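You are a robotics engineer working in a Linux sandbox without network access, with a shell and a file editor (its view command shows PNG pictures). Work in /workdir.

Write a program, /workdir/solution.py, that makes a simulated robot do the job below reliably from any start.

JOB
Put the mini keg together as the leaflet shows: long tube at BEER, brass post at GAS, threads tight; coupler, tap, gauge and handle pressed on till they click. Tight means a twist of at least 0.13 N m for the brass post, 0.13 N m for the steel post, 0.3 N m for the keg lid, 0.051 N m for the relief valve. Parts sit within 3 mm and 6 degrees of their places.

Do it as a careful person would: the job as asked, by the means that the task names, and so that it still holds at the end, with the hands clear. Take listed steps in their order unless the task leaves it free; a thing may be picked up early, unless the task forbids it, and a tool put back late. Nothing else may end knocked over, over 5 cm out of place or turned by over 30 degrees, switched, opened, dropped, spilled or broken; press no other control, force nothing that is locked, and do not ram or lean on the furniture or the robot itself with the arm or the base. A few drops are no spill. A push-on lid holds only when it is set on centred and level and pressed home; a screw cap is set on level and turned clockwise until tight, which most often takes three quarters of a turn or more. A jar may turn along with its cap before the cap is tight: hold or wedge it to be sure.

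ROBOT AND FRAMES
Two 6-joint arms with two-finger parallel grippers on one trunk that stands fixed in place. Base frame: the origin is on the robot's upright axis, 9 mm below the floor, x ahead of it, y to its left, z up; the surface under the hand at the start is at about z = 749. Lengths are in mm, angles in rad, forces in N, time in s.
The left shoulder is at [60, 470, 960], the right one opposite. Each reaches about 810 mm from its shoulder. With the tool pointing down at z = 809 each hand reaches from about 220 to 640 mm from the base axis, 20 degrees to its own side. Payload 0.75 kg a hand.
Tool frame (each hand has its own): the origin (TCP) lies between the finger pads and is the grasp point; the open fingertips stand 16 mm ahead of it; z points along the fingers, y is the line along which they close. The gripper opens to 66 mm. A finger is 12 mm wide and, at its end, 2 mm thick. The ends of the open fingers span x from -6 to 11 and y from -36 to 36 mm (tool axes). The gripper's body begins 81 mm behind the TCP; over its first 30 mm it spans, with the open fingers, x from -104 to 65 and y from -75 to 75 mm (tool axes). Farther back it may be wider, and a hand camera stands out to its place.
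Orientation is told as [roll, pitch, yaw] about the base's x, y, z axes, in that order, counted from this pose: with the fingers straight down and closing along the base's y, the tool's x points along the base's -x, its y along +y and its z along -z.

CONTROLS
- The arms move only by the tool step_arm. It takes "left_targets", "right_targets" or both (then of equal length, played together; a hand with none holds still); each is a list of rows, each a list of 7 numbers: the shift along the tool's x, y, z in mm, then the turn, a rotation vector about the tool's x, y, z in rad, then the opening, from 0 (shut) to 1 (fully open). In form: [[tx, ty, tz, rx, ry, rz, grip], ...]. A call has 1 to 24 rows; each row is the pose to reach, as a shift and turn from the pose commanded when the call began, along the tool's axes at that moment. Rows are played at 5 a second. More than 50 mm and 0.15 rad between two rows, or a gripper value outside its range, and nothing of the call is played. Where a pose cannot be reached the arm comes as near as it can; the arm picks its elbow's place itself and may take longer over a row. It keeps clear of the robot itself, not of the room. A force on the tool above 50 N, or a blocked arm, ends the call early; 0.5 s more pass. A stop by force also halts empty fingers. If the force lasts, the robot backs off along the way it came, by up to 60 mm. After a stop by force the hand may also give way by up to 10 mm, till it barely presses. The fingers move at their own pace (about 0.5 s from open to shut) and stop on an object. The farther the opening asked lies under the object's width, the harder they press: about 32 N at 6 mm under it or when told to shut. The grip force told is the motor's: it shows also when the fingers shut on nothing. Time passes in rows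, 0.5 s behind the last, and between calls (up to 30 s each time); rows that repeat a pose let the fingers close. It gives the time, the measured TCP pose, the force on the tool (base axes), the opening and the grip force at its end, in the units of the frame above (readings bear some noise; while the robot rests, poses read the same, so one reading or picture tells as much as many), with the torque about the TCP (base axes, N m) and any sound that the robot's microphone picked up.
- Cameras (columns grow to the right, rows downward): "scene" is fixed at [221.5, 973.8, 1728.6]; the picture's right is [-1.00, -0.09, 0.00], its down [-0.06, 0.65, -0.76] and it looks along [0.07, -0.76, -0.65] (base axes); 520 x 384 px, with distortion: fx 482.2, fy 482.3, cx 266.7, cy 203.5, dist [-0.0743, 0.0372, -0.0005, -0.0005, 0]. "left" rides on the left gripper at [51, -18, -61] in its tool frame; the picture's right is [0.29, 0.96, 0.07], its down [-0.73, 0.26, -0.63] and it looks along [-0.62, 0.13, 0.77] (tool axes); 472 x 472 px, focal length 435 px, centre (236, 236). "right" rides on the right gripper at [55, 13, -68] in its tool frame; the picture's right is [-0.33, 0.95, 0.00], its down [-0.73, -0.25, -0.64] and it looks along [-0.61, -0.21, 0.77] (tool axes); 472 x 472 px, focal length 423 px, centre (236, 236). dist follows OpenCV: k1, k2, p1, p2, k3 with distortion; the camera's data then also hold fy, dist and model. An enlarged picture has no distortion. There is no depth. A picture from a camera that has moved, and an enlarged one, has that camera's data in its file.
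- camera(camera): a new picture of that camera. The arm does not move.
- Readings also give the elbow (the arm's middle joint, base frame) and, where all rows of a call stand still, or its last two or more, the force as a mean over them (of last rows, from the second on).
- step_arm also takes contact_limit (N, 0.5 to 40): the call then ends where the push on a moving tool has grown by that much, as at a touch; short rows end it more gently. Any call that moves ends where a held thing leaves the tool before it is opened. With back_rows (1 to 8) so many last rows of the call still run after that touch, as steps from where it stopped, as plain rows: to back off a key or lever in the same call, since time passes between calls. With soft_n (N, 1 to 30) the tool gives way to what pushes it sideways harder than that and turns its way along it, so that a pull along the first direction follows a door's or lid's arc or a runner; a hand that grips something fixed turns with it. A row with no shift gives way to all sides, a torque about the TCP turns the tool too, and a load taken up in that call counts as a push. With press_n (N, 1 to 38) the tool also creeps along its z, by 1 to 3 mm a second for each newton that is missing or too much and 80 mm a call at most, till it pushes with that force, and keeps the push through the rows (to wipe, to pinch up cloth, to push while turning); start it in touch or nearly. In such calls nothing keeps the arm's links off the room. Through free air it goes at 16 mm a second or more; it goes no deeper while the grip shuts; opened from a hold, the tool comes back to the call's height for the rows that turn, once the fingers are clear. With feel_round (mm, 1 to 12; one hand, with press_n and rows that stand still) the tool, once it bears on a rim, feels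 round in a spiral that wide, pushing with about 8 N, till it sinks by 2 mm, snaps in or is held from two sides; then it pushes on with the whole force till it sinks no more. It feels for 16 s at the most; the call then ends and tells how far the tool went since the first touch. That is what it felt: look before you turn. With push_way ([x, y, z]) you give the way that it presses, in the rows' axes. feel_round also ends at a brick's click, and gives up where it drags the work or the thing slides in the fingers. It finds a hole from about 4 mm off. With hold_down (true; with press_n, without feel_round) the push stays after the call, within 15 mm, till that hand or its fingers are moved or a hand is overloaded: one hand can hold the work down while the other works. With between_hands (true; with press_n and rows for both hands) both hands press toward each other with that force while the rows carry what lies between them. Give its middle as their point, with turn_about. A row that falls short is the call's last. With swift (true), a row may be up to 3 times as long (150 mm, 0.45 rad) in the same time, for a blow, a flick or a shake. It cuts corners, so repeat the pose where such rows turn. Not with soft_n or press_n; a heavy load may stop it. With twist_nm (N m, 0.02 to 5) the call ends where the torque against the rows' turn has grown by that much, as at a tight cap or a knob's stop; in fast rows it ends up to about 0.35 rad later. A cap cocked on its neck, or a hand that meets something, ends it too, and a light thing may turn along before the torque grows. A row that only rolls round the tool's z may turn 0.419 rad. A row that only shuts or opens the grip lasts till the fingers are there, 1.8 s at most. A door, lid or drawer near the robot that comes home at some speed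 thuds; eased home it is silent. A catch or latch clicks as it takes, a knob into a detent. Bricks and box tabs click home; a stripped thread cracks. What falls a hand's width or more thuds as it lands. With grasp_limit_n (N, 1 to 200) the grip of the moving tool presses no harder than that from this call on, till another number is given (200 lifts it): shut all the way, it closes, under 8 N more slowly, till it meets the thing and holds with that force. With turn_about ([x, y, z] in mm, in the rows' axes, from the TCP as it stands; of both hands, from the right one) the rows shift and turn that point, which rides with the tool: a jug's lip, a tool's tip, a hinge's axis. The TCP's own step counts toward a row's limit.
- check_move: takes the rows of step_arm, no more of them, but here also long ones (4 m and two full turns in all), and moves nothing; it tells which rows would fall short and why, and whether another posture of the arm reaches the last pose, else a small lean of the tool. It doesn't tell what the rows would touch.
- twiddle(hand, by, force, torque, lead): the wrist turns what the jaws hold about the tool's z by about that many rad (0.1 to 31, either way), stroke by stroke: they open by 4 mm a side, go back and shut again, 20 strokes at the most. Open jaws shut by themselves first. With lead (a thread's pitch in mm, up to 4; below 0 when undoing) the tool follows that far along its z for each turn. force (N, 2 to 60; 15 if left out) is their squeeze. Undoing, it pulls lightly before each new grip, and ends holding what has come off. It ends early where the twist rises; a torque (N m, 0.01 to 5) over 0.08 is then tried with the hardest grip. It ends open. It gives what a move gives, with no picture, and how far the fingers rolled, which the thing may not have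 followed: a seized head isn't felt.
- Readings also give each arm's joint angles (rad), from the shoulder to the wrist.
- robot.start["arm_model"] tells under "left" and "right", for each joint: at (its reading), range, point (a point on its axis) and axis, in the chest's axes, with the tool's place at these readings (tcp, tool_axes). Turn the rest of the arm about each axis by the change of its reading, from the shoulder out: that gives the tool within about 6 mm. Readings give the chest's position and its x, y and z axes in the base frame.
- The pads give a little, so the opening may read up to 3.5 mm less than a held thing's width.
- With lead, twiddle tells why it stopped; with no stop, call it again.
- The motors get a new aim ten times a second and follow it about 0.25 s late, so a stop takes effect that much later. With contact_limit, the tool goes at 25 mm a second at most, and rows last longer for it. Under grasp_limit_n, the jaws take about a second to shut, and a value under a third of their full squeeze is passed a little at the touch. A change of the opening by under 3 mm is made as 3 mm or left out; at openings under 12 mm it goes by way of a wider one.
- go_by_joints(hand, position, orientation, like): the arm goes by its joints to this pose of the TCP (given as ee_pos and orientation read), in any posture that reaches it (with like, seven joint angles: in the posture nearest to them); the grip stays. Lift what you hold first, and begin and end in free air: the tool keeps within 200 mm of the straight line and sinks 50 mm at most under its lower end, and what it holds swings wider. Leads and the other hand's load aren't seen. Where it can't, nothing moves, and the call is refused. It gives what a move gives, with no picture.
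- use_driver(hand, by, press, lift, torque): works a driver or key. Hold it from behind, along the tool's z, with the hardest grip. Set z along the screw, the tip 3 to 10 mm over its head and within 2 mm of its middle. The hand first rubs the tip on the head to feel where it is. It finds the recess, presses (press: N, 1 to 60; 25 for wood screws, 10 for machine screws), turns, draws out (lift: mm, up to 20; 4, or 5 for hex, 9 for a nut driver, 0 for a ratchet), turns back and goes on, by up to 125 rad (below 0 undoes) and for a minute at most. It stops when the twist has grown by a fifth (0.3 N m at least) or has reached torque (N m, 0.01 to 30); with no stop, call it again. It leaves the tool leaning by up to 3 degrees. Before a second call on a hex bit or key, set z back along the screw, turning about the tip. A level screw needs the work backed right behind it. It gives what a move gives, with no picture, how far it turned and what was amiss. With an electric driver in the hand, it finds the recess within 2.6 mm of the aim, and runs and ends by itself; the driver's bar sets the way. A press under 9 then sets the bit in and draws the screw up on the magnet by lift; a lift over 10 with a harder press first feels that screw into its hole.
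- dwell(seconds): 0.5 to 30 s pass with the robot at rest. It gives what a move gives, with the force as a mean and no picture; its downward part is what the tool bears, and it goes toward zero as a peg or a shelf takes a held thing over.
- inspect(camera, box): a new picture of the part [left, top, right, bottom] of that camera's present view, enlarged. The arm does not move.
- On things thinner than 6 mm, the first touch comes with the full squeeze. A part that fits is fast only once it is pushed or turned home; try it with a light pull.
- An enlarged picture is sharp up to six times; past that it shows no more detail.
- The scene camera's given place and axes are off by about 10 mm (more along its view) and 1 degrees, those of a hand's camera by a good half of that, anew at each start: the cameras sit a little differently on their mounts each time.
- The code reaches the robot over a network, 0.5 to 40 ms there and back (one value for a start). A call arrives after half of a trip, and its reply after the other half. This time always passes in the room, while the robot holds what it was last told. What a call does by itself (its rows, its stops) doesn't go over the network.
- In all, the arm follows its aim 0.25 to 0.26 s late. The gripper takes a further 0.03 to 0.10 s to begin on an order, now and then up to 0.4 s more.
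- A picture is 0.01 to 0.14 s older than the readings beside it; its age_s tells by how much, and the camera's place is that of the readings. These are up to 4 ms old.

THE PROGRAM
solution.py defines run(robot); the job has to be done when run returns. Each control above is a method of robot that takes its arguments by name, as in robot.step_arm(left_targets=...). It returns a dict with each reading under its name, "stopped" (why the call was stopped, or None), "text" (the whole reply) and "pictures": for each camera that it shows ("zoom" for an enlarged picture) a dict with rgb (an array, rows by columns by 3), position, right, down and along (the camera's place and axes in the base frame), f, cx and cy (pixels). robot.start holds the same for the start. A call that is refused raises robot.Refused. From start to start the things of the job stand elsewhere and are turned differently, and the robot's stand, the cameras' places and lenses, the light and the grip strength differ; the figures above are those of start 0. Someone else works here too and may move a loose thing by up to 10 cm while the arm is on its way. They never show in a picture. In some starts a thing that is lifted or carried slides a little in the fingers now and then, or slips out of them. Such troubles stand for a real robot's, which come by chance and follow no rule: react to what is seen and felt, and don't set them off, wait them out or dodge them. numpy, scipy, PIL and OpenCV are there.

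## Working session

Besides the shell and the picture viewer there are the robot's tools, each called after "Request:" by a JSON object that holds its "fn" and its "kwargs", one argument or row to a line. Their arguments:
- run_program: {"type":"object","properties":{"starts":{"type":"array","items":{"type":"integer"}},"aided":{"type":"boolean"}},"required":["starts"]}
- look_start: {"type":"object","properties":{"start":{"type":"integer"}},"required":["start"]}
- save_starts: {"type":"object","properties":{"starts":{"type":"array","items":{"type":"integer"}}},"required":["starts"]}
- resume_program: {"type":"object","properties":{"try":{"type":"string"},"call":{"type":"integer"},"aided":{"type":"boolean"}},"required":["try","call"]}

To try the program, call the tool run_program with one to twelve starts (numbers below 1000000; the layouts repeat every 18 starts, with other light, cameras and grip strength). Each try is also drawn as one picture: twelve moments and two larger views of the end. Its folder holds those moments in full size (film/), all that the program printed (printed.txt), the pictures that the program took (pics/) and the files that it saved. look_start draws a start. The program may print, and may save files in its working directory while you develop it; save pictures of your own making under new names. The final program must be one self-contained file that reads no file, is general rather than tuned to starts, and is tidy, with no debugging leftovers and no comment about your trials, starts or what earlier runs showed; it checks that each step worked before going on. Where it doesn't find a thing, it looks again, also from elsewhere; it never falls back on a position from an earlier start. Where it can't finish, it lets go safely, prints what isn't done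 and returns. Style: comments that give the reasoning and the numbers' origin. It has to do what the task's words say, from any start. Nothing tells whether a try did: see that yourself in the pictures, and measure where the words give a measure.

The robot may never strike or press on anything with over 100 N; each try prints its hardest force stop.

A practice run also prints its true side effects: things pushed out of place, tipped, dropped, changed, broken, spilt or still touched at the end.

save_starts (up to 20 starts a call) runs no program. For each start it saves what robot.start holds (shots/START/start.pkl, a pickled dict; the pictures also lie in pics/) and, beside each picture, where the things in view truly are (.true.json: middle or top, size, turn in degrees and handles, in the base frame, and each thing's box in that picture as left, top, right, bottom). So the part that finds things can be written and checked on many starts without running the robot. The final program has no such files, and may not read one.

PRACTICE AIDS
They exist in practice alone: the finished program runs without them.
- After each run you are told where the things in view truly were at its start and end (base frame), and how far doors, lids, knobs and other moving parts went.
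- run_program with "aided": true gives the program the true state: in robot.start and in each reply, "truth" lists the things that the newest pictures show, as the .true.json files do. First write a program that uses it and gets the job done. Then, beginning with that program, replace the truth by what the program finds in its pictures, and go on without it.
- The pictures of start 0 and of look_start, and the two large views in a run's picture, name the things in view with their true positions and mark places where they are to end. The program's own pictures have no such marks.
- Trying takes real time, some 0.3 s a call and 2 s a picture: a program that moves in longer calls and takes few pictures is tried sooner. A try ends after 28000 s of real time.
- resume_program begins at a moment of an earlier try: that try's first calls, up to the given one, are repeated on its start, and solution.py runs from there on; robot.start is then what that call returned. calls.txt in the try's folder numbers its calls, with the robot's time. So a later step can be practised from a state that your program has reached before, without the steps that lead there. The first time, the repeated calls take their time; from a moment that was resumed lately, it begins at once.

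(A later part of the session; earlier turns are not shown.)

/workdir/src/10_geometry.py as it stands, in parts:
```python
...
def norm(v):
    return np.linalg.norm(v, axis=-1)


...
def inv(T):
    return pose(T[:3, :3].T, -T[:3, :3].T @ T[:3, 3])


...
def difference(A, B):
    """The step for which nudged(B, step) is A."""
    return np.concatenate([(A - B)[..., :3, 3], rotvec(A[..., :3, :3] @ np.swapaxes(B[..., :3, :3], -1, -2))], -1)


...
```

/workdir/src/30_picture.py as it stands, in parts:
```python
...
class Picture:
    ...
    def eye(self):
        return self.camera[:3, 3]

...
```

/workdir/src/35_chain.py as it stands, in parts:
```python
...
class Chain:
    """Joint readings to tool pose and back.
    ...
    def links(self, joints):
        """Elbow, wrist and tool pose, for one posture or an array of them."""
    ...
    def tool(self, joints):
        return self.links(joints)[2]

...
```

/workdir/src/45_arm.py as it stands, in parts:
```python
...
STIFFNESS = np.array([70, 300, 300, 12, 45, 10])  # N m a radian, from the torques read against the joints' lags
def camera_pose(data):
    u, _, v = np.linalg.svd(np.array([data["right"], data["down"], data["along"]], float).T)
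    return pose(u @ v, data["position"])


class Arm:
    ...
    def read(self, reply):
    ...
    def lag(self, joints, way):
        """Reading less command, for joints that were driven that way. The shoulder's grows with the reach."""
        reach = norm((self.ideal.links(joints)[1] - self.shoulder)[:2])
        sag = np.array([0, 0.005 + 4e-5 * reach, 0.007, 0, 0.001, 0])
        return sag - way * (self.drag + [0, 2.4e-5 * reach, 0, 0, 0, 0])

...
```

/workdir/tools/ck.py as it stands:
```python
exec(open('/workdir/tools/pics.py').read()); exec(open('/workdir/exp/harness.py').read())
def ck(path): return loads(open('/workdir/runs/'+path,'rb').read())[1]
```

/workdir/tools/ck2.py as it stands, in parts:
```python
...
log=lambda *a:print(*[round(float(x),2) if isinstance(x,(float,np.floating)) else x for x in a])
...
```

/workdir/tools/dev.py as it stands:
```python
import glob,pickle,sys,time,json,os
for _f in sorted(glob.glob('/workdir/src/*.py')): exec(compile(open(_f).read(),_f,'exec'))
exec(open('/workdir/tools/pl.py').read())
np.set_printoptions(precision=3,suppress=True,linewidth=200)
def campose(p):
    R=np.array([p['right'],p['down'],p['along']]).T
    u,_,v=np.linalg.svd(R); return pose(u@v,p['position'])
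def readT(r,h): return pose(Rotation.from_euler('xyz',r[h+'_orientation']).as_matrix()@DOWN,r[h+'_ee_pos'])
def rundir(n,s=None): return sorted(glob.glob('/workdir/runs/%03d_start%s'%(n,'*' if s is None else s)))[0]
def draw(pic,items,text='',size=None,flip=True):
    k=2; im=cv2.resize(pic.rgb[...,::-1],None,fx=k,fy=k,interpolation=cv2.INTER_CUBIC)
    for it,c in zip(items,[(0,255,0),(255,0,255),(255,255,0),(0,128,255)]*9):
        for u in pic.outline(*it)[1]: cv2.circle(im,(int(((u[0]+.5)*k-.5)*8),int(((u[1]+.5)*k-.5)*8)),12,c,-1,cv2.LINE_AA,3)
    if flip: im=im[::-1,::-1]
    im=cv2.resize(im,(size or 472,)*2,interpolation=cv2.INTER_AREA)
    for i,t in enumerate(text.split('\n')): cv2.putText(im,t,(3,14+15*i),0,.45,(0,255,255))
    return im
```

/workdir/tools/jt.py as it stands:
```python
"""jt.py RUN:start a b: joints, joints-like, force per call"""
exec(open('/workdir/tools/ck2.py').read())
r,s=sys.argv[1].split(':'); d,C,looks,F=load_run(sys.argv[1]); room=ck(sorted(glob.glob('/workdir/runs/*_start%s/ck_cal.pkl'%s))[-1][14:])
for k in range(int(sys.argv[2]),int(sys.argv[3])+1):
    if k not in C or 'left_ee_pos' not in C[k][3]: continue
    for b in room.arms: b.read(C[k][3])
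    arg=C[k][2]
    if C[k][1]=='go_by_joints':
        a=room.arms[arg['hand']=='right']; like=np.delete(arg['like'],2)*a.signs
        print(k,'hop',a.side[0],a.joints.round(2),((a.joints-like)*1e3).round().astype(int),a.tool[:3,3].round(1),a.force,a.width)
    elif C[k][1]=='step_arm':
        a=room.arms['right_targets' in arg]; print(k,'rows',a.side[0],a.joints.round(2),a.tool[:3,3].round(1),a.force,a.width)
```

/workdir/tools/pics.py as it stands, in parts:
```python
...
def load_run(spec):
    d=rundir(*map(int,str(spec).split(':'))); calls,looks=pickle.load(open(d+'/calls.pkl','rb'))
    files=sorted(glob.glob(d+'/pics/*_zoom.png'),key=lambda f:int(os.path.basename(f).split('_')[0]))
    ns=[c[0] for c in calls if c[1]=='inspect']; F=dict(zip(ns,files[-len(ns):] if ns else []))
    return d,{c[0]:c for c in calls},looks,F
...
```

```bash
cd /workdir; tools/L 038 23 692 745 | grep -v " keg \| aim" | cut -c1-120; echo; tools/L 038 29 977 1088 | grep -v " keg \| aim" | cut -c1-120
```

```text
#696 examine seal 0.57 [0.59 0.61 0.89] [-0.25 0.09 -0.22] [0.01 -0.01 1.]
#696 plan seal left 4.54 True tilt 0.17 4.93 [313.72 145.40 913.51] 1.0
#700 relook 0.73 160.37 [-0.22 -0.21 -0.12 0.00 -0. 0.00]
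#705 in [-0.65 0.59 -0.52]
#706 squeeze seal 4.4 4.93 [1.69 -1.40 -0.26]
#713 in hand 0.48 334.32 0.64 [-1.62 2.29 -1.73 0.08 0.18 0.03] [-0.13 -1.62 38.17]
#713 sits [5.77 38.17 0.19 -2.84]
#720 in hand 0.47 341.82 0.59 [-0.15 0.59 -0.50 0.00 -0. 0.01] [-0.01 0.25 36.29]
#720 sits [0.27 36.29 0.00 -2.86]
#730 in hand 0.45 343.67 0.60 [-0.19 0.02 0.39 -0.00 0.00 0.] [-0.44 -0.03 22.28]
#730 sits [0.48 22.28 0.00 -2.87]
#731 lower [-0.16 -0.43 1.64] 0.24 [-1. 0.5 10.4]
#732 lower [0. -0.44 1.64] -1.75 [-2.5 1.1 17.]
#733 lower [0.00 -0.44 1.54] -3.75 [-2.7 1.1 17.4]
#737 in hand 0.44 342.45 0.58 [-0.10 -0.01 0.26 0.00 0.00 -0.00] [0.28 -0.08 19.15]
#737 sits [0.32 19.15 0.00 -2.88]
#742 in hand 0.47 342.31 0.59 [0.25 -0.01 -0.56 -0.00 -0.00 0.00] [0.65 -1.21 28.75]
#742 sits [1.59 28.75 0.00 -2.88]

#981 examine seal 0.56 [0.64 0.59 0.93] [-0.38 0.22 0.04] [-0.01 -0.00 1.]
#981 plan seal right 2.61 True tilt 0.0 4.61 [379.98 -35.26 895.22] 1.0
#983 relook 0.74 199.16 [-0.05 -0.71 -0.59 0.00 -0.00 -0.]
#988 in [-1.38 -0.01 -0.88]
#989 squeeze seal 3.6 4.61 [-0.01 0.01 -1.98]
#997 in hand 0.34 300.99 0.68 [-0.47 -0.45 -0.61 -0.04 0.07 -0.00] [0.95 0.09 35.97]
#997 sits [2.11 35.97 0.08 2.09]
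#1007 in hand 0.41 294.18 0.60 [0.21 -3.61 -4.93 -0.18 -0.01 -0.06] [3.62 0.31 17.41]
#1007 sits [3.35 17.41 0.19 2.01]
#1012 in hand 0.38 320.51 0.64 [-1.07 0.29 0.13 0.00 -0.02 0.01] [3.33 -0.55 30.20]
#1012 sits [5.50 30.20 0.19 2.03]
#1020 in hand 0.41 306.77 0.69 [0.32 -0.83 0.69 0.01 0.00 -0.02] [0.33 0.72 37.26]
#1020 sits [0.73 37.26 0.01 2.06]
#1030 in hand 0.42 312.68 0.66 [0.24 0.20 -0.64 -0.01 -0.00 0.00] [-0.08 0.26 21.43]
#1030 sits [0.28 21.43 0.01 2.10]
#1031 lower [-1.94 1.50 -0.32] 0.0 [1.3 -0.4 6.2]
#1032 lower [-1.65 1.54 -0.36] -2.32 [-0.7 0.9 13.3]
#1033 lower [-1.61 1.46 -0.36] -4.32 [-1.2 -0.8 14.1]
#1037 in hand 0.43 304.34 0.67 [0.02 -0.07 -0.13 0.01 -0.00 -0.00] [-1.15 -1.78 17.01]
#1037 sits [2.17 17.01 0.01 2.09]
#1047 on seat seal 0.61 298.29 0.85 [3.98 9.56 0.38 0.27]
#1047 push seal right 0.95 0.0 [0.91 0.70 1.02 0.07 1.41 2.57]
#1055 lower [-0.57 0.30 16.51] 15.20 [1.6 0.5 4.4]
#1056 lower [2.07 -0.07 13.78] 10.20 [3.5 1.9 5.6]
#1057 lower [2.65 -0.17 12.53] 8.20 [5. 1.7 7.9]
#1058 lower [3.24 -0.44 11.94] 6.20 [6.9 4. 13.8]
#1066 on seat seal 0.61 347.51 0.83 [3.88 10.96 0.41 0.29]
#1066 push seal right 0.97 0.0 [0.91 0.73 0.98 0.07 1.43 0.50]
#1074 lower [-0.45 -0.25 13.06] 14.66 [1.5 0.6 1.8]
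#1075 lower [-0.03 0.31 8.06] 8.06 [0.2 0.6 1.2]
#1076 lower [0.15 0.14 2.47] 3.06 [0.6 1.3 2.2]
#1077 lower [-0.18 0.22 0.04] 0.0 [1.8 2.1 2.8]
#1078 lower [0.21 -0.19 -0.45] -2.0 [1.6 0. 8.7]
#1079 lower [0.44 0.00 -0.64] -4.0 [1.6 0.7 14.7]
#1086 on seat seal 0.37 268.28 0.62 [0.78 5.90 0.06 0.30]
#1086 TROUBLE the seal hangs on the neck's rim 
```

```bash
cd /workdir && python3 tools/pics.py 38:23 2 330 736-737 && cp /tmp/m.png /tmp/a.png; python3 tools/pics.py 38:29 2 330 1036-1037 && cp /tmp/m.png /tmp/b.png;  python3 tools/pics.py 38:29 4 330 1046 1047 1085 1086 && python3 -c "
import cv2,numpy as np
a,b,c=[cv2.imread('/tmp/%s.png'%x) for x in 'abm']; cv2.imwrite('/tmp/m1.png',np.vstack([np.hstack([a,b]),c]))"; grep -h "on seat seal" runs/038*/log.txt | sed -E 's/  */ /g' | cut -d' ' -f1,6-
```

```text
2
2
4
#758 0.662 157.974 0.803 [ 0.872 -0.585 0.012 3.136]
#840 0.658 169.277 0.903 [ 0.526 -0.388 0.009 -0.519]
#827 0.672 199.036 0.91 [ 4.137 9.872 0.369 -0.177]
#848 0.652 153.838 0.819 [ 0.461 -0.473 0.005 -0.177]
#816 0.655 167.212 0.818 [ 0.351 -0.298 0.004 -2.628]
#1047 0.61 298.292 0.853 [3.988 9.562 0.383 0.274]
#1066 0.616 347.512 0.837 [ 3.888 10.963 0.411 0.299]
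#1086 0.374 268.282 0.624 [0.785 5.903 0.061 0.303]
#1229 0.333 238.422 0.642 [ 3.575 7.915 0.272 -0.03 ]
#1235 0.333 237.602 0.626 [ 3.694 7.992 0.278 -0.021]
#1260 0.416 367.598 0.74 [ 2.164 10.732 0.311 -0.038]
#1281 0.378 337.112 0.756 [ 3.081 9.831 0.247 -0.035]
```

View /tmp/m1.png

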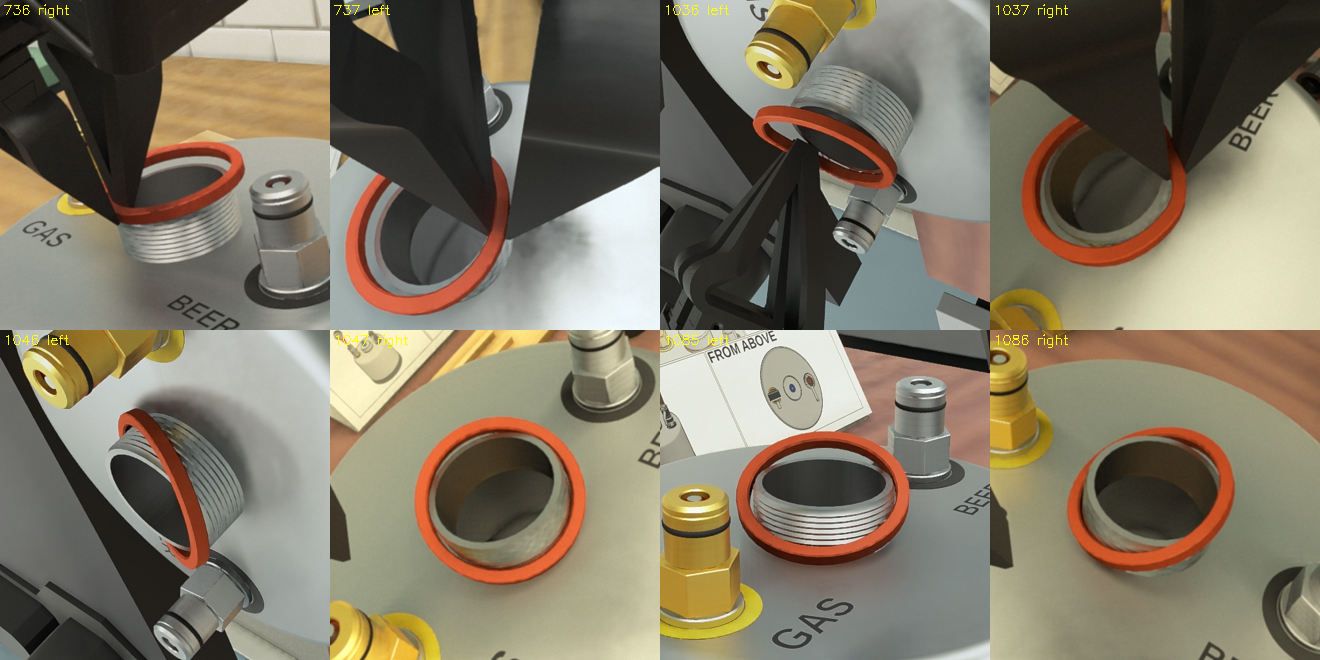

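```bash
cd /workdir; tools/L 038 20 1192 1270 | grep -v " keg \| aim" | cut -c1-120; python3 tools/pics.py 38:20 4 330 1248 1249 1260 1261 -o; tools/L 038 25 570 600 | grep -v " aim" | cut -c1-120; tools/L 038 20 1040 1190 | grep "bear\|push\|drag\|on seat\|TRUTH" | cut -c1-100
```

```text
#1196 examine gauge 0.51 [0.71 0.57 0.84] [0.01 0.16 0.23] [0. 1. -0.00]
#1196 plan gauge left 3.50 True tilt 1.92 38.37 [316.88 35.81 936.54] 1.0
#1198 relook 0.82 166.0 [0.06 0.24 -0.40 0.00 -0.00 0.00]
#1203 in [-0.50 -0.08 -0.60]
#1204 squeeze gauge 36.8 38.37 [-0.16 -0.38 -0.49]
#1211 in hand 0.63 352.35 0.91 [1.31 -2.53 -0.11 -0.06 -0.05 -0.01] [-59.76 2.21 87.54]
#1211 sits [5.19 87.54 0.08 1.29]
#1219 in hand 0.60 413.39 0.86 [0.15 -0.16 -0.25 -0.00 -0.00 -0.00] [-62.97 -0.13 72.97]
#1219 sits [0.21 72.97 0.00 1.30]
#1220 lower [-0.01 0.02 9.99] 8.03 [-1.4 2.1 1.5]
#1221 lower [0.22 0.14 3.71] 3.03 [-4.5 2.5 2.2]
#1222 lower [0.08 0.33 0.75] 0.0 [-2.7 1. 1.6]
#1223 lower [0.35 0.18 0.26] -2.0 [-4.3 2.1 4.3]
#1227 in hand 0.63 408.08 0.87 [-0.07 -0.07 0.10 0.00 0. -0.00] [-63. 0.14 60.37]
#1227 sits [0.29 60.37 0.00 1.31]
#1238 on seat gauge 0.57 310.36 0.83 [0.31 60.34 0.00 1.32]
#1238 drag gauge left [-0.01 -0.28 0. -0.00 -0.00 -1.32] 7 7 tilt 0.17
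#1248 in [-0.05 -0.30 -0.05]
#1249 squeeze gauge 33.6 38.37 [-0.88 -0.52 -2.27]
#1250 >> go_by_joints stopped (left hand): the held thing left the tool; the commanded pose is now the measured one {'st
#1250 TROUBLE the left arm was stopped: stopped (left hand): the held thing left the tool; the commanded pose is now the
#1255 stand [290. -20. 876.26] 0.0 0.19 0.25 []
#1261 on seat gauge 0.33 308.36 0.74 [1.00 60.49 0.12 1.25]
#1261 TROUBLE the gauge does not sit on its seat 
#1264 stand [290. -20. 876.26] 0.0 0.19 0.25 []
#1264 plan gauge left 1.46 True tilt 0.34 17.22 [316.47 35.38 936.54] 1.0
#1267 relook 0.17 147.48 [-0.16 -0.36 0.01 0.00 -0.00 0.01]
#1267 TROUBLE the gauge is no longer where it was 
#1270 stand [290. -20. 876.26] 0.0 0.19 0.25 []
2
#570 in [0.25 0.64 0.82]
#571 squeeze brass post 19.2 20.52 [-0.40 0.29 -0.79]
#573 stroke brass post False False 2.89 0.04 [0.76 -1.58 -2.06]
#576 keg 0.84 191.55 [-0.54 1.07 0.00]
#581 in [1.16 0.34 -0.64]
#582 squeeze brass post 23.2 20.52 [-0.90 0.19 -2.49]
#584 stroke brass post False False 2.89 0.01 [-0.23 -1.61 -6.21]
#587 keg 0.83 192.47 [0.23 0.47 0.01]
#594 in [0.59 -0.09 0.14]
#595 squeeze brass post 26.4 20.52 [-0.51 0.69 -3.18]
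#595 TROUBLE the fingers missed the brass post 
#599 keg 0.82 309.23 [0.06 -0.01 0.]
#599 stand [290. 50. 895.49] 0.26 0.51 1.37 []
#1076 on seat coupler 0.66 345.85 0.75 [0.07 17.47 0.00 -0.00]
#1076 push coupler left 0.79 0.0 [-1.04 0.54 1.13 0.02 1.47 -2.24]
#1086 bear 0 [0.25 -0.02 -0.34] [0.5 0.7 3.8] False
#1087 bear 4 [0.56 -0.36 -0.52] [1.8 -3.8 15.1] False
#1088 bear 8 [0.62 -0.02 -0.51] [1.9 -4.7 17.9] False
#1089 bear 12 [0.59 0.08 -0.51] [2.3 -4.3 18.] False
#1090 bear 16 [0.73 0.27 -0.51] [0.5 -4.2 21.1] False
#1091 bear 20 [0.83 0.27 -0.61] [2.4 -4.9 27.] False
#1092 bear 24 [0.81 0.60 -1.73] [0.3 0. 27.5] True
#1100 on seat coupler 0.63 336.50 0.94 [0.20 16.13 0.00 -0.00]
#1101 TRUTH coupler [([308.0, 38.0, 919.0], -111.0, 0, [892.0, 945.0])]
#1101 TRUTH keg [([292.0, -24.0, 812.0], -110.0, 0, [732.0, 892.0])]
#1162 on seat tap 0.53 403.51 0.91 [0.27 17.31 0.00 -0.01]
#1162 push tap right 0.68 0.0 [1.09 0.34 1.48 -0.07 1.33 -0.14]
#1174 bear 0 [0.69 -0.71 -0.28] [0.4 0.7 1.6] False
#1175 bear 4 [1.03 -0.15 -0.48] [0.7 2.6 13.3] False
#1176 bear 8 [0.97 -0.30 -0.49] [0.5 3. 17.9] False
#1177 bear 12 [0.96 -0.49 -0.49] [-1.5 0.4 15.3] False
#1178 bear 16 [0.96 -0.59 -0.49] [0.3 0.8 19.6] False
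#1179 bear 20 [0.75 -0.96 -1.39] [-0.7 1.2 21.] True
#1188 on seat tap 0.55 406.11 0.98 [0.01 16.12 0.00 -0.02]
#1189 TRUTH tap [([255.0, -77.0, 919.0], -112.0, 0, [892.0, 945.0])]
#1189 TRUTH keg [([292.0, -24.0, 812.0], -110.0, 0, [732.0, 892.0])]
```

View /tmp/m.png

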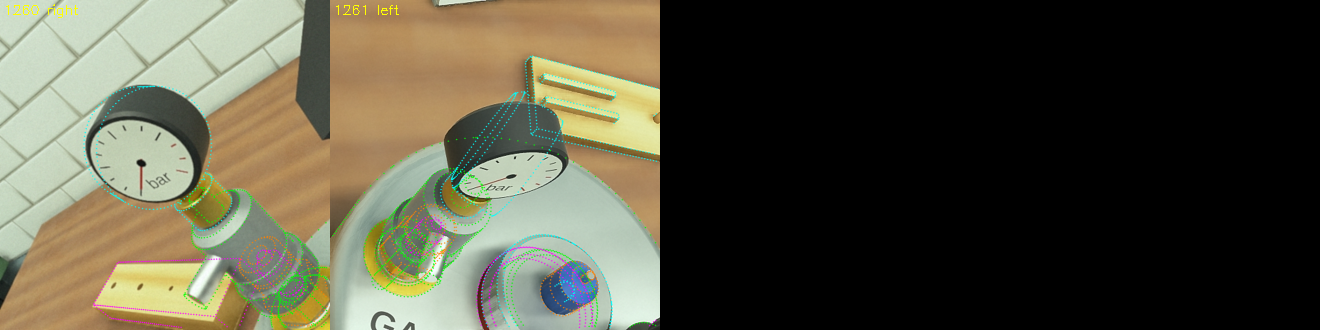

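```bash
cd /workdir && python3 tools/jt.py 38:25 577 596 | sed 's/  */ /g'; cat > /tmp/t.py <<'E'
exec(open('/workdir/tools/ck2.py').read())
np.set_printoptions(precision=1)
for s in (20,21,22,23,25,26,27,29):
    room=ck('038_start%d/ck_cal.pkl'%s); d,C,looks,F=load_run('38:%d'%s)
    aims={int(l.split()[0][1:]) for l in open(d+'/log.txt') if '  aim' in l}
    D={a:[] for a in room.arms}
    for k in sorted(C):
        if 'left_ee_pos' not in C[k][3]: continue
        if C[k][1]=='go_by_joints' and (k in aims or k+1 in aims):
            a=room.arms[C[k][2]['hand']=='right']; j0=a.joints.copy(); a.read(C[k][3]); like=np.delete(C[k][2]['like'],2)*a.signs
            w=np.sign(a.joints-j0)*(np.abs(a.joints-j0)>0.002)
            D[a].append((w,a.joints-like-a.lag(a.joints,w)))
        for a in room.arms: a.read(C[k][3])
    for a,v in D.items():
        if len(v)<20: continue
        w,e=map(np.array,zip(*v)); up=np.array([e[w[:,i]>0,i].mean() for i in range(6)]); dn=np.array([e[w[:,i]<0,i].mean() for i in range(6)])
        sd=np.array([np.r_[e[w[:,i]>0,i]-up[i],e[w[:,i]<0,i]-dn[i]].std() for i in range(6)])
        print(s,a.side[0],'dsag',500*(up+dn),'ddrag',500*(dn-up),'sd',sd*1e3)
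    z=[float(l.replace(']','').split()[-1]) for l in open(d+'/log.txt') if 'squeeze' in l]; print('    sink',np.percentile(z,[5,25,50,90]))
E
python3 /tmp/t.py | sed 's/  */ /g'
```

```text
577 hop l [-0.92 0.68 0.86 -0. 1.58 -2.83] [ 3 47 -1 -1 5 9] [387.1 43.8 964.5] [ 6.3 -8.9 1.2] 31.2
578 hop l [-0.92 0.68 0.89 0.01 1.55 -2.85] [-2 1 4 -6 0 2] [390.8 47.7 953.3] [ 1.1 -1.5 1.9] 31.2
579 hop l [-0.93 0.69 0.87 0.01 1.58 -2.85] [ 2 51 8 6 3 -9] [386.8 45.6 958.6] [-0.8 1.9 -2.4] 31.2
580 hop l [-0.92 0.69 0.89 0.02 1.56 -2.85] [-4 2 2 0 0 4] [390.7 47.9 951.3] [ 0.9 -1.4 2.3] 31.2
581 hop l [-0.92 0.7 0.93 0.01 1.51 -2.85] [-2 9 -9 -1 10 4] [391.8 48.4 933. ] [ 0.2 -1.5 2. ] 31.2
582 rows l [-0.92 0.7 0.94 0.01 1.5 -2.85] [390.9 48.6 930.5] [-2.4 1.5 0.6] 23.2
583 hop l [-0.92 0.7 0.94 0.02 1.5 -2.86] [-3 -2 -1 -3 1 -2] [391. 48.5 929.9] [ 0.4 -1.7 5. ] 23.2
584 rows l [-0.92 0.71 0.94 0.02 1.5 2.9 ] [390.8 49.5 927.4] [-2.9 4. 3.5] 23.2
585 rows l [-0.92 0.71 0.94 0.02 1.5 2.9 ] [390.9 49.6 927.4] [-0.1 -0.7 0.2] 35.2
586 rows l [-0.92 0.7 0.85 0.02 1.6 2.9 ] [389.3 48.8 957.2] [-6.8 9.2 -2.5] 35.2
588 hop l [-0.92 0.67 0.88 -0. 1.57 -2.84] [ 2 43 8 -1 0 4] [386.4 45. 962.7] [ 0.8 -1.5 -2.6] 35.2
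589 hop l [-0.91 0.68 0.91 0.01 1.54 -2.85] [-1 3 2 -3 0 4] [391.6 49.3 951.2] [ 0.8 -0.1 2.2] 35.2
590 hop l [-0.92 0.68 0.89 0.01 1.56 -2.85] [ 2 48 18 5 -7 -5] [386.1 46.1 956.1] [-0.4 0.9 -3.2] 35.2
591 hop l [-0.92 0.69 0.91 0.01 1.55 -2.85] [-4 3 3 0 -1 2] [390.4 48.7 949.7] [ 0.5 -1.8 1.6] 35.2
592 hop l [-0.92 0.68 0.9 0.01 1.56 -2.85] [ 1 46 22 7 -9 -7] [386. 46.8 956.1] [-0.3 0.8 -2.5] 35.2
593 hop l [-0.92 0.68 0.91 0.01 1.55 -2.85] [-2 1 5 -2 -2 4] [390.8 49.5 950.4] [ 0.8 -2. 2.6] 35.2
594 hop l [-0.91 0.69 0.95 0.01 1.49 -2.85] [-2 4 0 -2 0 4] [391.4 49.2 932.2] [ 1.9 -0.9 2.6] 35.2
595 rows l [-0.91 0.69 0.96 0.01 1.49 -2.85] [390.9 49.9 929. ] [-1.4 2.7 0.3] 26.4
596 rows l [-0.91 0.69 0.96 0.01 1.49 -2.85] [390.6 50.2 929. ] [-2. 4.6 -0.7] 38.4
20 l dsag [ 0. 2. -0.9 0.7 -1.1 -0.1] ddrag [ 0.6 1.2 0.6 0.1 0.1 -1.3] sd [0.9 8.6 3.6 4.4 3.1 3.3]
20 r dsag [-0. -0.7 -1.3 -0.7 -1.2 0.1] ddrag [ 0.3 0.2 -0.5 -0.7 -0.2 -0. ] sd [1.2 2.5 3.5 3.3 3.6 3.3]
 sink [-2. -1.3 -0.9 -0.4]
21 l dsag [-0.1 -0.6 -0.8 0.8 -1.6 -0. ] ddrag [ 0.4 0.6 0.9 -0.2 0.4 -1. ] sd [0.9 4.3 4.5 5.3 3.3 3.5]
 sink [-0.7 -0.3 -0.1 0.1]
22 l dsag [-0.2 2.4 -1.2 4.7 -1.4 -0.2] ddrag [ 0.2 2.3 0.7 -0.2 1. -0.9] sd [1.2 2. 3.6 4.5 3.3 3.1]
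22 r dsag [-0.2 -0.5 -2.3 -1.2 -1.2 0.2] ddrag [-0.4 0.2 0.9 -0.1 0.3 0.7] sd [1.1 1.8 4. 1.9 2.9 2.5]
 sink [-3.2 -2.1 -1.7 -0.3]
23 l dsag [ 0. -0.9 -1.4 0.2 -1.4 -0.2] ddrag [-0. 0.9 2.1 -0.8 0.8 -0.5] sd [1.2 2.8 3.5 3.5 3.1 2.8]
 sink [-2.7 -2.2 -1.6 -0.3]
25 l dsag [-0.2 0.6 -0.8 2.7 -1.1 -0.1] ddrag [ 0.5 0.3 1.5 0.3 0. -0. ] sd [1. 5.9 4.8 3.8 3.4 3.2]
25 r dsag [-0.4 2. -0.8 1.7 -2. 1.3] ddrag [-0.3 3.5 0.6 0. -0.7 -1.4] sd [1. 2.3 6.6 6.3 3.1 4.4]
 sink [-2.8 -2. -0.9 -0.3]
26 l dsag [ 0.4 2.8 -0.2 1.4 -1.3 0.1] ddrag [ 0.5 2.7 -0.3 0.8 0.1 -0.4] sd [0.8 6.1 4.3 6.1 3.2 4.1]
 sink [-0.5 -0.3 -0.2 -0. ]
27 l dsag [ 0.3 -4.5 0.8 2.8 1.3 0.7] ddrag [-0.1 -7. 2.9 0.5 2.6 0.9] sd [ 0.9 17.6 7. 4.4 5. 4.3]
 sink [-1.3 -0.9 -0.5 -0.2]
29 l dsag [-0.1 3.5 -1. -2.2 -1.6 -0.4] ddrag [ 0.1 -0.4 0.8 0.6 1.2 -0.2] sd [ 0.8 11.8 3.8 4.8 2.9 3.8]
29 r dsag [ 0. 0.4 -1.1 -0.9 -0.9 -0.1] ddrag [-0.3 1.9 0.2 -0. -0.3 -0.5] sd [1.1 1.9 4.1 2.1 3.2 2.2]
 sink [-2.2 -1.5 -0.8 -0.1]
```

```bash
cd /workdir && cat > /tmp/t.py <<'E'
exec(open('/workdir/tools/ck2.py').read())
np.set_printoptions(precision=2)
rows=[]
for s in (20,21,22,23,25,26,27,29):
    room=ck('038_start%d/ck_cal.pkl'%s); d,C,looks,F=load_run('38:%d'%s)
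    aims={int(l.split()[0][1:]) for l in open(d+'/log.txt') if '  aim' in l}
    last={}; R={'go_by_joints':[],'step_arm':[]}; show=0
    for k in sorted(C):
        r=C[k][3]
        if C[k][1]=='inspect':
            a=room.arms[C[k][2]['camera']=='right']
            if a in last:
                T=camera_pose(r['pictures']['zoom'])@inv(a.given_mount); dd=difference(T,a.ideal.tool(a.joints))
                R[last[a][0]].append(norm(dd[:3]))
                if s==29 and 248<k<282: print(k,a.side,last[a],round(r.get('clock',0)-t,2),dd[:3],'left_ee_pos' in r)
            continue
        if 'left_ee_pos' not in r: continue
        t=r['clock']
        if C[k][1]=='go_by_joints':
            a=room.arms[C[k][2]['hand']=='right']; last[a]=(C[k][1],k)
            if k in aims or k+1 in aims:
                j0=a.joints.copy(); a.read(r); rows.append((a.joints,a.joints-j0,a.joints-np.delete(C[k][2]['like'],2)*a.signs))
        if C[k][1]=='step_arm': last[room.arms['right_targets' in C[k][2]]]=(C[k][1],k)
        for a in room.arms: a.read(r)
    print(s,{k:np.percentile(v,[50,75,90,99]) for k,v in R.items()})
pickle.dump(rows,open('/tmp/rows.pkl','wb'))
E
python3 /tmp/t.py | sed 's/  */ /g; s/array//g'
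```

```text
20 {'go_by_joints': ([0.43, 0.5 , 0.56, 0.94]), 'step_arm': ([0.26, 0.36, 0.46, 0.63])}
21 {'go_by_joints': ([0.41, 0.57, 0.82, 1.06]), 'step_arm': ([0.35, 0.44, 0.56, 0.73])}
22 {'go_by_joints': ([0.44, 0.6 , 0.8 , 0.96]), 'step_arm': ([0.34, 0.46, 0.56, 0.69])}
23 {'go_by_joints': ([0.39, 0.45, 0.62, 1.09]), 'step_arm': ([0.26, 0.33, 0.41, 0.52])}
25 {'go_by_joints': ([0.51, 0.72, 0.91, 1.07]), 'step_arm': ([0.41, 0.48, 0.61, 0.79])}
26 {'go_by_joints': ([0.45, 0.53, 0.64, 0.74]), 'step_arm': ([0.32, 0.38, 0.44, 0.6 ])}
27 {'go_by_joints': ([0.38, 0.52, 0.7 , 1.22]), 'step_arm': ([0.3 , 0.38, 0.48, 0.65])}
251 right ('step_arm', 236) -457.5 [-0.13 -0.05 0.07] False
252 left ('go_by_joints', 250) -457.5 [-0.01 -0.16 0.01] False
253 right ('step_arm', 236) -457.5 [-0.13 -0.05 0.07] False
254 left ('go_by_joints', 250) -457.5 [-0.11 -0.25 -0.1 ] False
256 right ('step_arm', 236) -459.6 [-0.14 -0.04 -0.03] False
257 left ('step_arm', 255) -459.6 [-0.05 -0.34 0.03] False
258 right ('step_arm', 236) -459.6 [-0.14 -0.04 -0.03] False
259 left ('step_arm', 255) -459.6 [-0.05 -0.34 0.13] False
264 right ('step_arm', 236) -463.4 [-0.14 -0.04 -0.04] False
265 left ('go_by_joints', 263) -463.4 [-0.13 -0.32 -0.19] False
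266 right ('step_arm', 236) -463.4 [-0.14 -0.04 -0.04] False
267 left ('go_by_joints', 263) -463.4 [-0.12 -0.31 -0.29] False
278 right ('step_arm', 236) -471.9 [-0.14 -0.04 -0.04] False
279 left ('go_by_joints', 277) -471.9 [-0.27 -0.01 -0.39] False
280 right ('step_arm', 236) -471.9 [-0.14 -0.04 -0.04] False
281 left ('go_by_joints', 277) -471.9 [-0.27 -0.01 -0.49] False
29 {'go_by_joints': ([0.41, 0.49, 0.69, 0.83]), 'step_arm': ([0.36, 0.47, 0.56, 0.74])}
```

```bash
cd /workdir && cat > /tmp/t2.py <<'E'
exec(open('/workdir/tools/ck2.py').read())
np.set_printoptions(precision=2)
q,dq,lag=map(np.array,zip(*pickle.load(open('/tmp/rows.pkl','rb'))))
ch=Chain(np.zeros(3))
def H(q):
    e,w,T=ch.links(q); return np.stack([e[...,2],w[...,2],T[...,2,3],T[...,2,0]*100],-1)
Fs=np.stack([H(q)-H(q+1e-3*e) for e in np.eye(6)],1) # n,6,4  (m)
for i in range(6):
    m=np.abs(dq[:,i])>0.004; w=np.sign(dq[m,i]); F=Fs[m,i]; y=lag[m,i]*1e3
    def res(p): s=F@p[:4]; return np.r_[s-w*(p[4]+p[5]*np.abs(s))-y,1e-3*p]
    r=least_squares(res,[1,1,1,0,3,.3],loss='soft_l1',f_scale=3)
    reach=norm(ch.links(q[m])[1][:,:2]); old=[0,5+.04*reach,7,0,1,0][i]-w*[2.5,8+.024*reach,6,3,3,3][i]
    print(i,m.sum(),r.x,'N',r.x[:4]*STIFFNESS[i]/1e3,'mad',np.percentile(np.abs(r.fun),[50,90]),'old',np.percentile(np.abs(old-y),[50,90]))
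E
python3 /tmp/t2.py | sed 's/  */ /g; s/array//g'; sed -n '/^def locate/,$p' src/30_picture.py
```

```text
0 1280 [0. 0. 0. 0. 2.63 0. ] N [0. 0. 0. 0.] mad [0.73 1.72] old [0.72 1.77]
1 942 [22.77 25.56 16.09 -6.3 8. 0.52] N [ 6.83 7.67 4.83 -1.89] mad [1.33 3.19] old [1.82 4.53]
2 1039 [ 0. 11.62 9.51 -2.7 6.4 0.17] N [ 0. 3.49 2.85 -0.81] mad [2.02 5.51] old [2.76 6.68]
3 1201 [ 0. 0. 41.86 -3.12 2.25 0.11] N [ 0. 0. 0.5 -0.04] mad [1.86 4.53] old [2.95 8.11]
4 1224 [ 0. 0. 20.04 -3.71 3.2 0.48] N [ 0. 0. 0.9 -0.17] mad [2.18 5.32] old [2.42 5.94]
5 1181 [ -0. -0. -0. -0.33 2.95 -187.99] N [-0. -0. -0. -0.] mad [2.19 5.36] old [2.19 5.4 ]
def locate(pictures, shape, T, reach_mm, prior, others=()):
    """Fit a shape that may lie up to reach_mm from T. The first picture is the one that is searched."""
    first, best = pictures[0], Fit(T)
    cell = int(np.clip(reach_mm / first.mm_per_pixel(T[:3, 3]) / 10, 3, 6))
    for _, shift in slide(first, shape(first) if callable(shape) else shape, T, reach_mm, others, cell, keep=2):
        start = shifted(T, first.camera[:3, :2] @ shift * first.mm_per_pixel(T[:3, 3]))
        for reaches in ((4, 3, 2, 1.3, 1, 1), (12, 9, 6, 4, 3, 2, 1.3, 1, 1)):
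            best = max(best, fit_outline(pictures, shape, start, prior, others, reaches, T), key=lambda fit: fit.score)
    return best
```

```bash
cd /workdir && sed -i 's/T\[...,2,0\]\*100/T[...,2,0]*0/' /tmp/t2.py && python3 /tmp/t2.py | sed 's/  */ /g; s/array//g' | cut -c1-60; cp -r src old/src_ctx6
```

```text
0 1280 [0. 0. 0. 0. 2.63 0. ] N [0. 0. 0. 0.] mad [0.73 1.72
1 942 [25.34 22.73 17.38 -0. 8.17 0.51] N [ 7.6 6.82 5.21 -0
2 1039 [ 0. 10.83 10.03 -0. 6.51 0.15] N [ 0. 3.25 3.01 -0. 
3 1201 [ 0. 0. 41.46 0. 2.26 0.1 ] N [0. 0. 0.5 0. ] mad [1.
4 1224 [ 0. 0. 19.94 -0. 3.16 0.53] N [ 0. 0. 0.9 -0. ] mad 
5 1181 [0. 0. 0. 0. 2.71 0. ] N [0. 0. 0. 0.] mad [2.18 5.48
```

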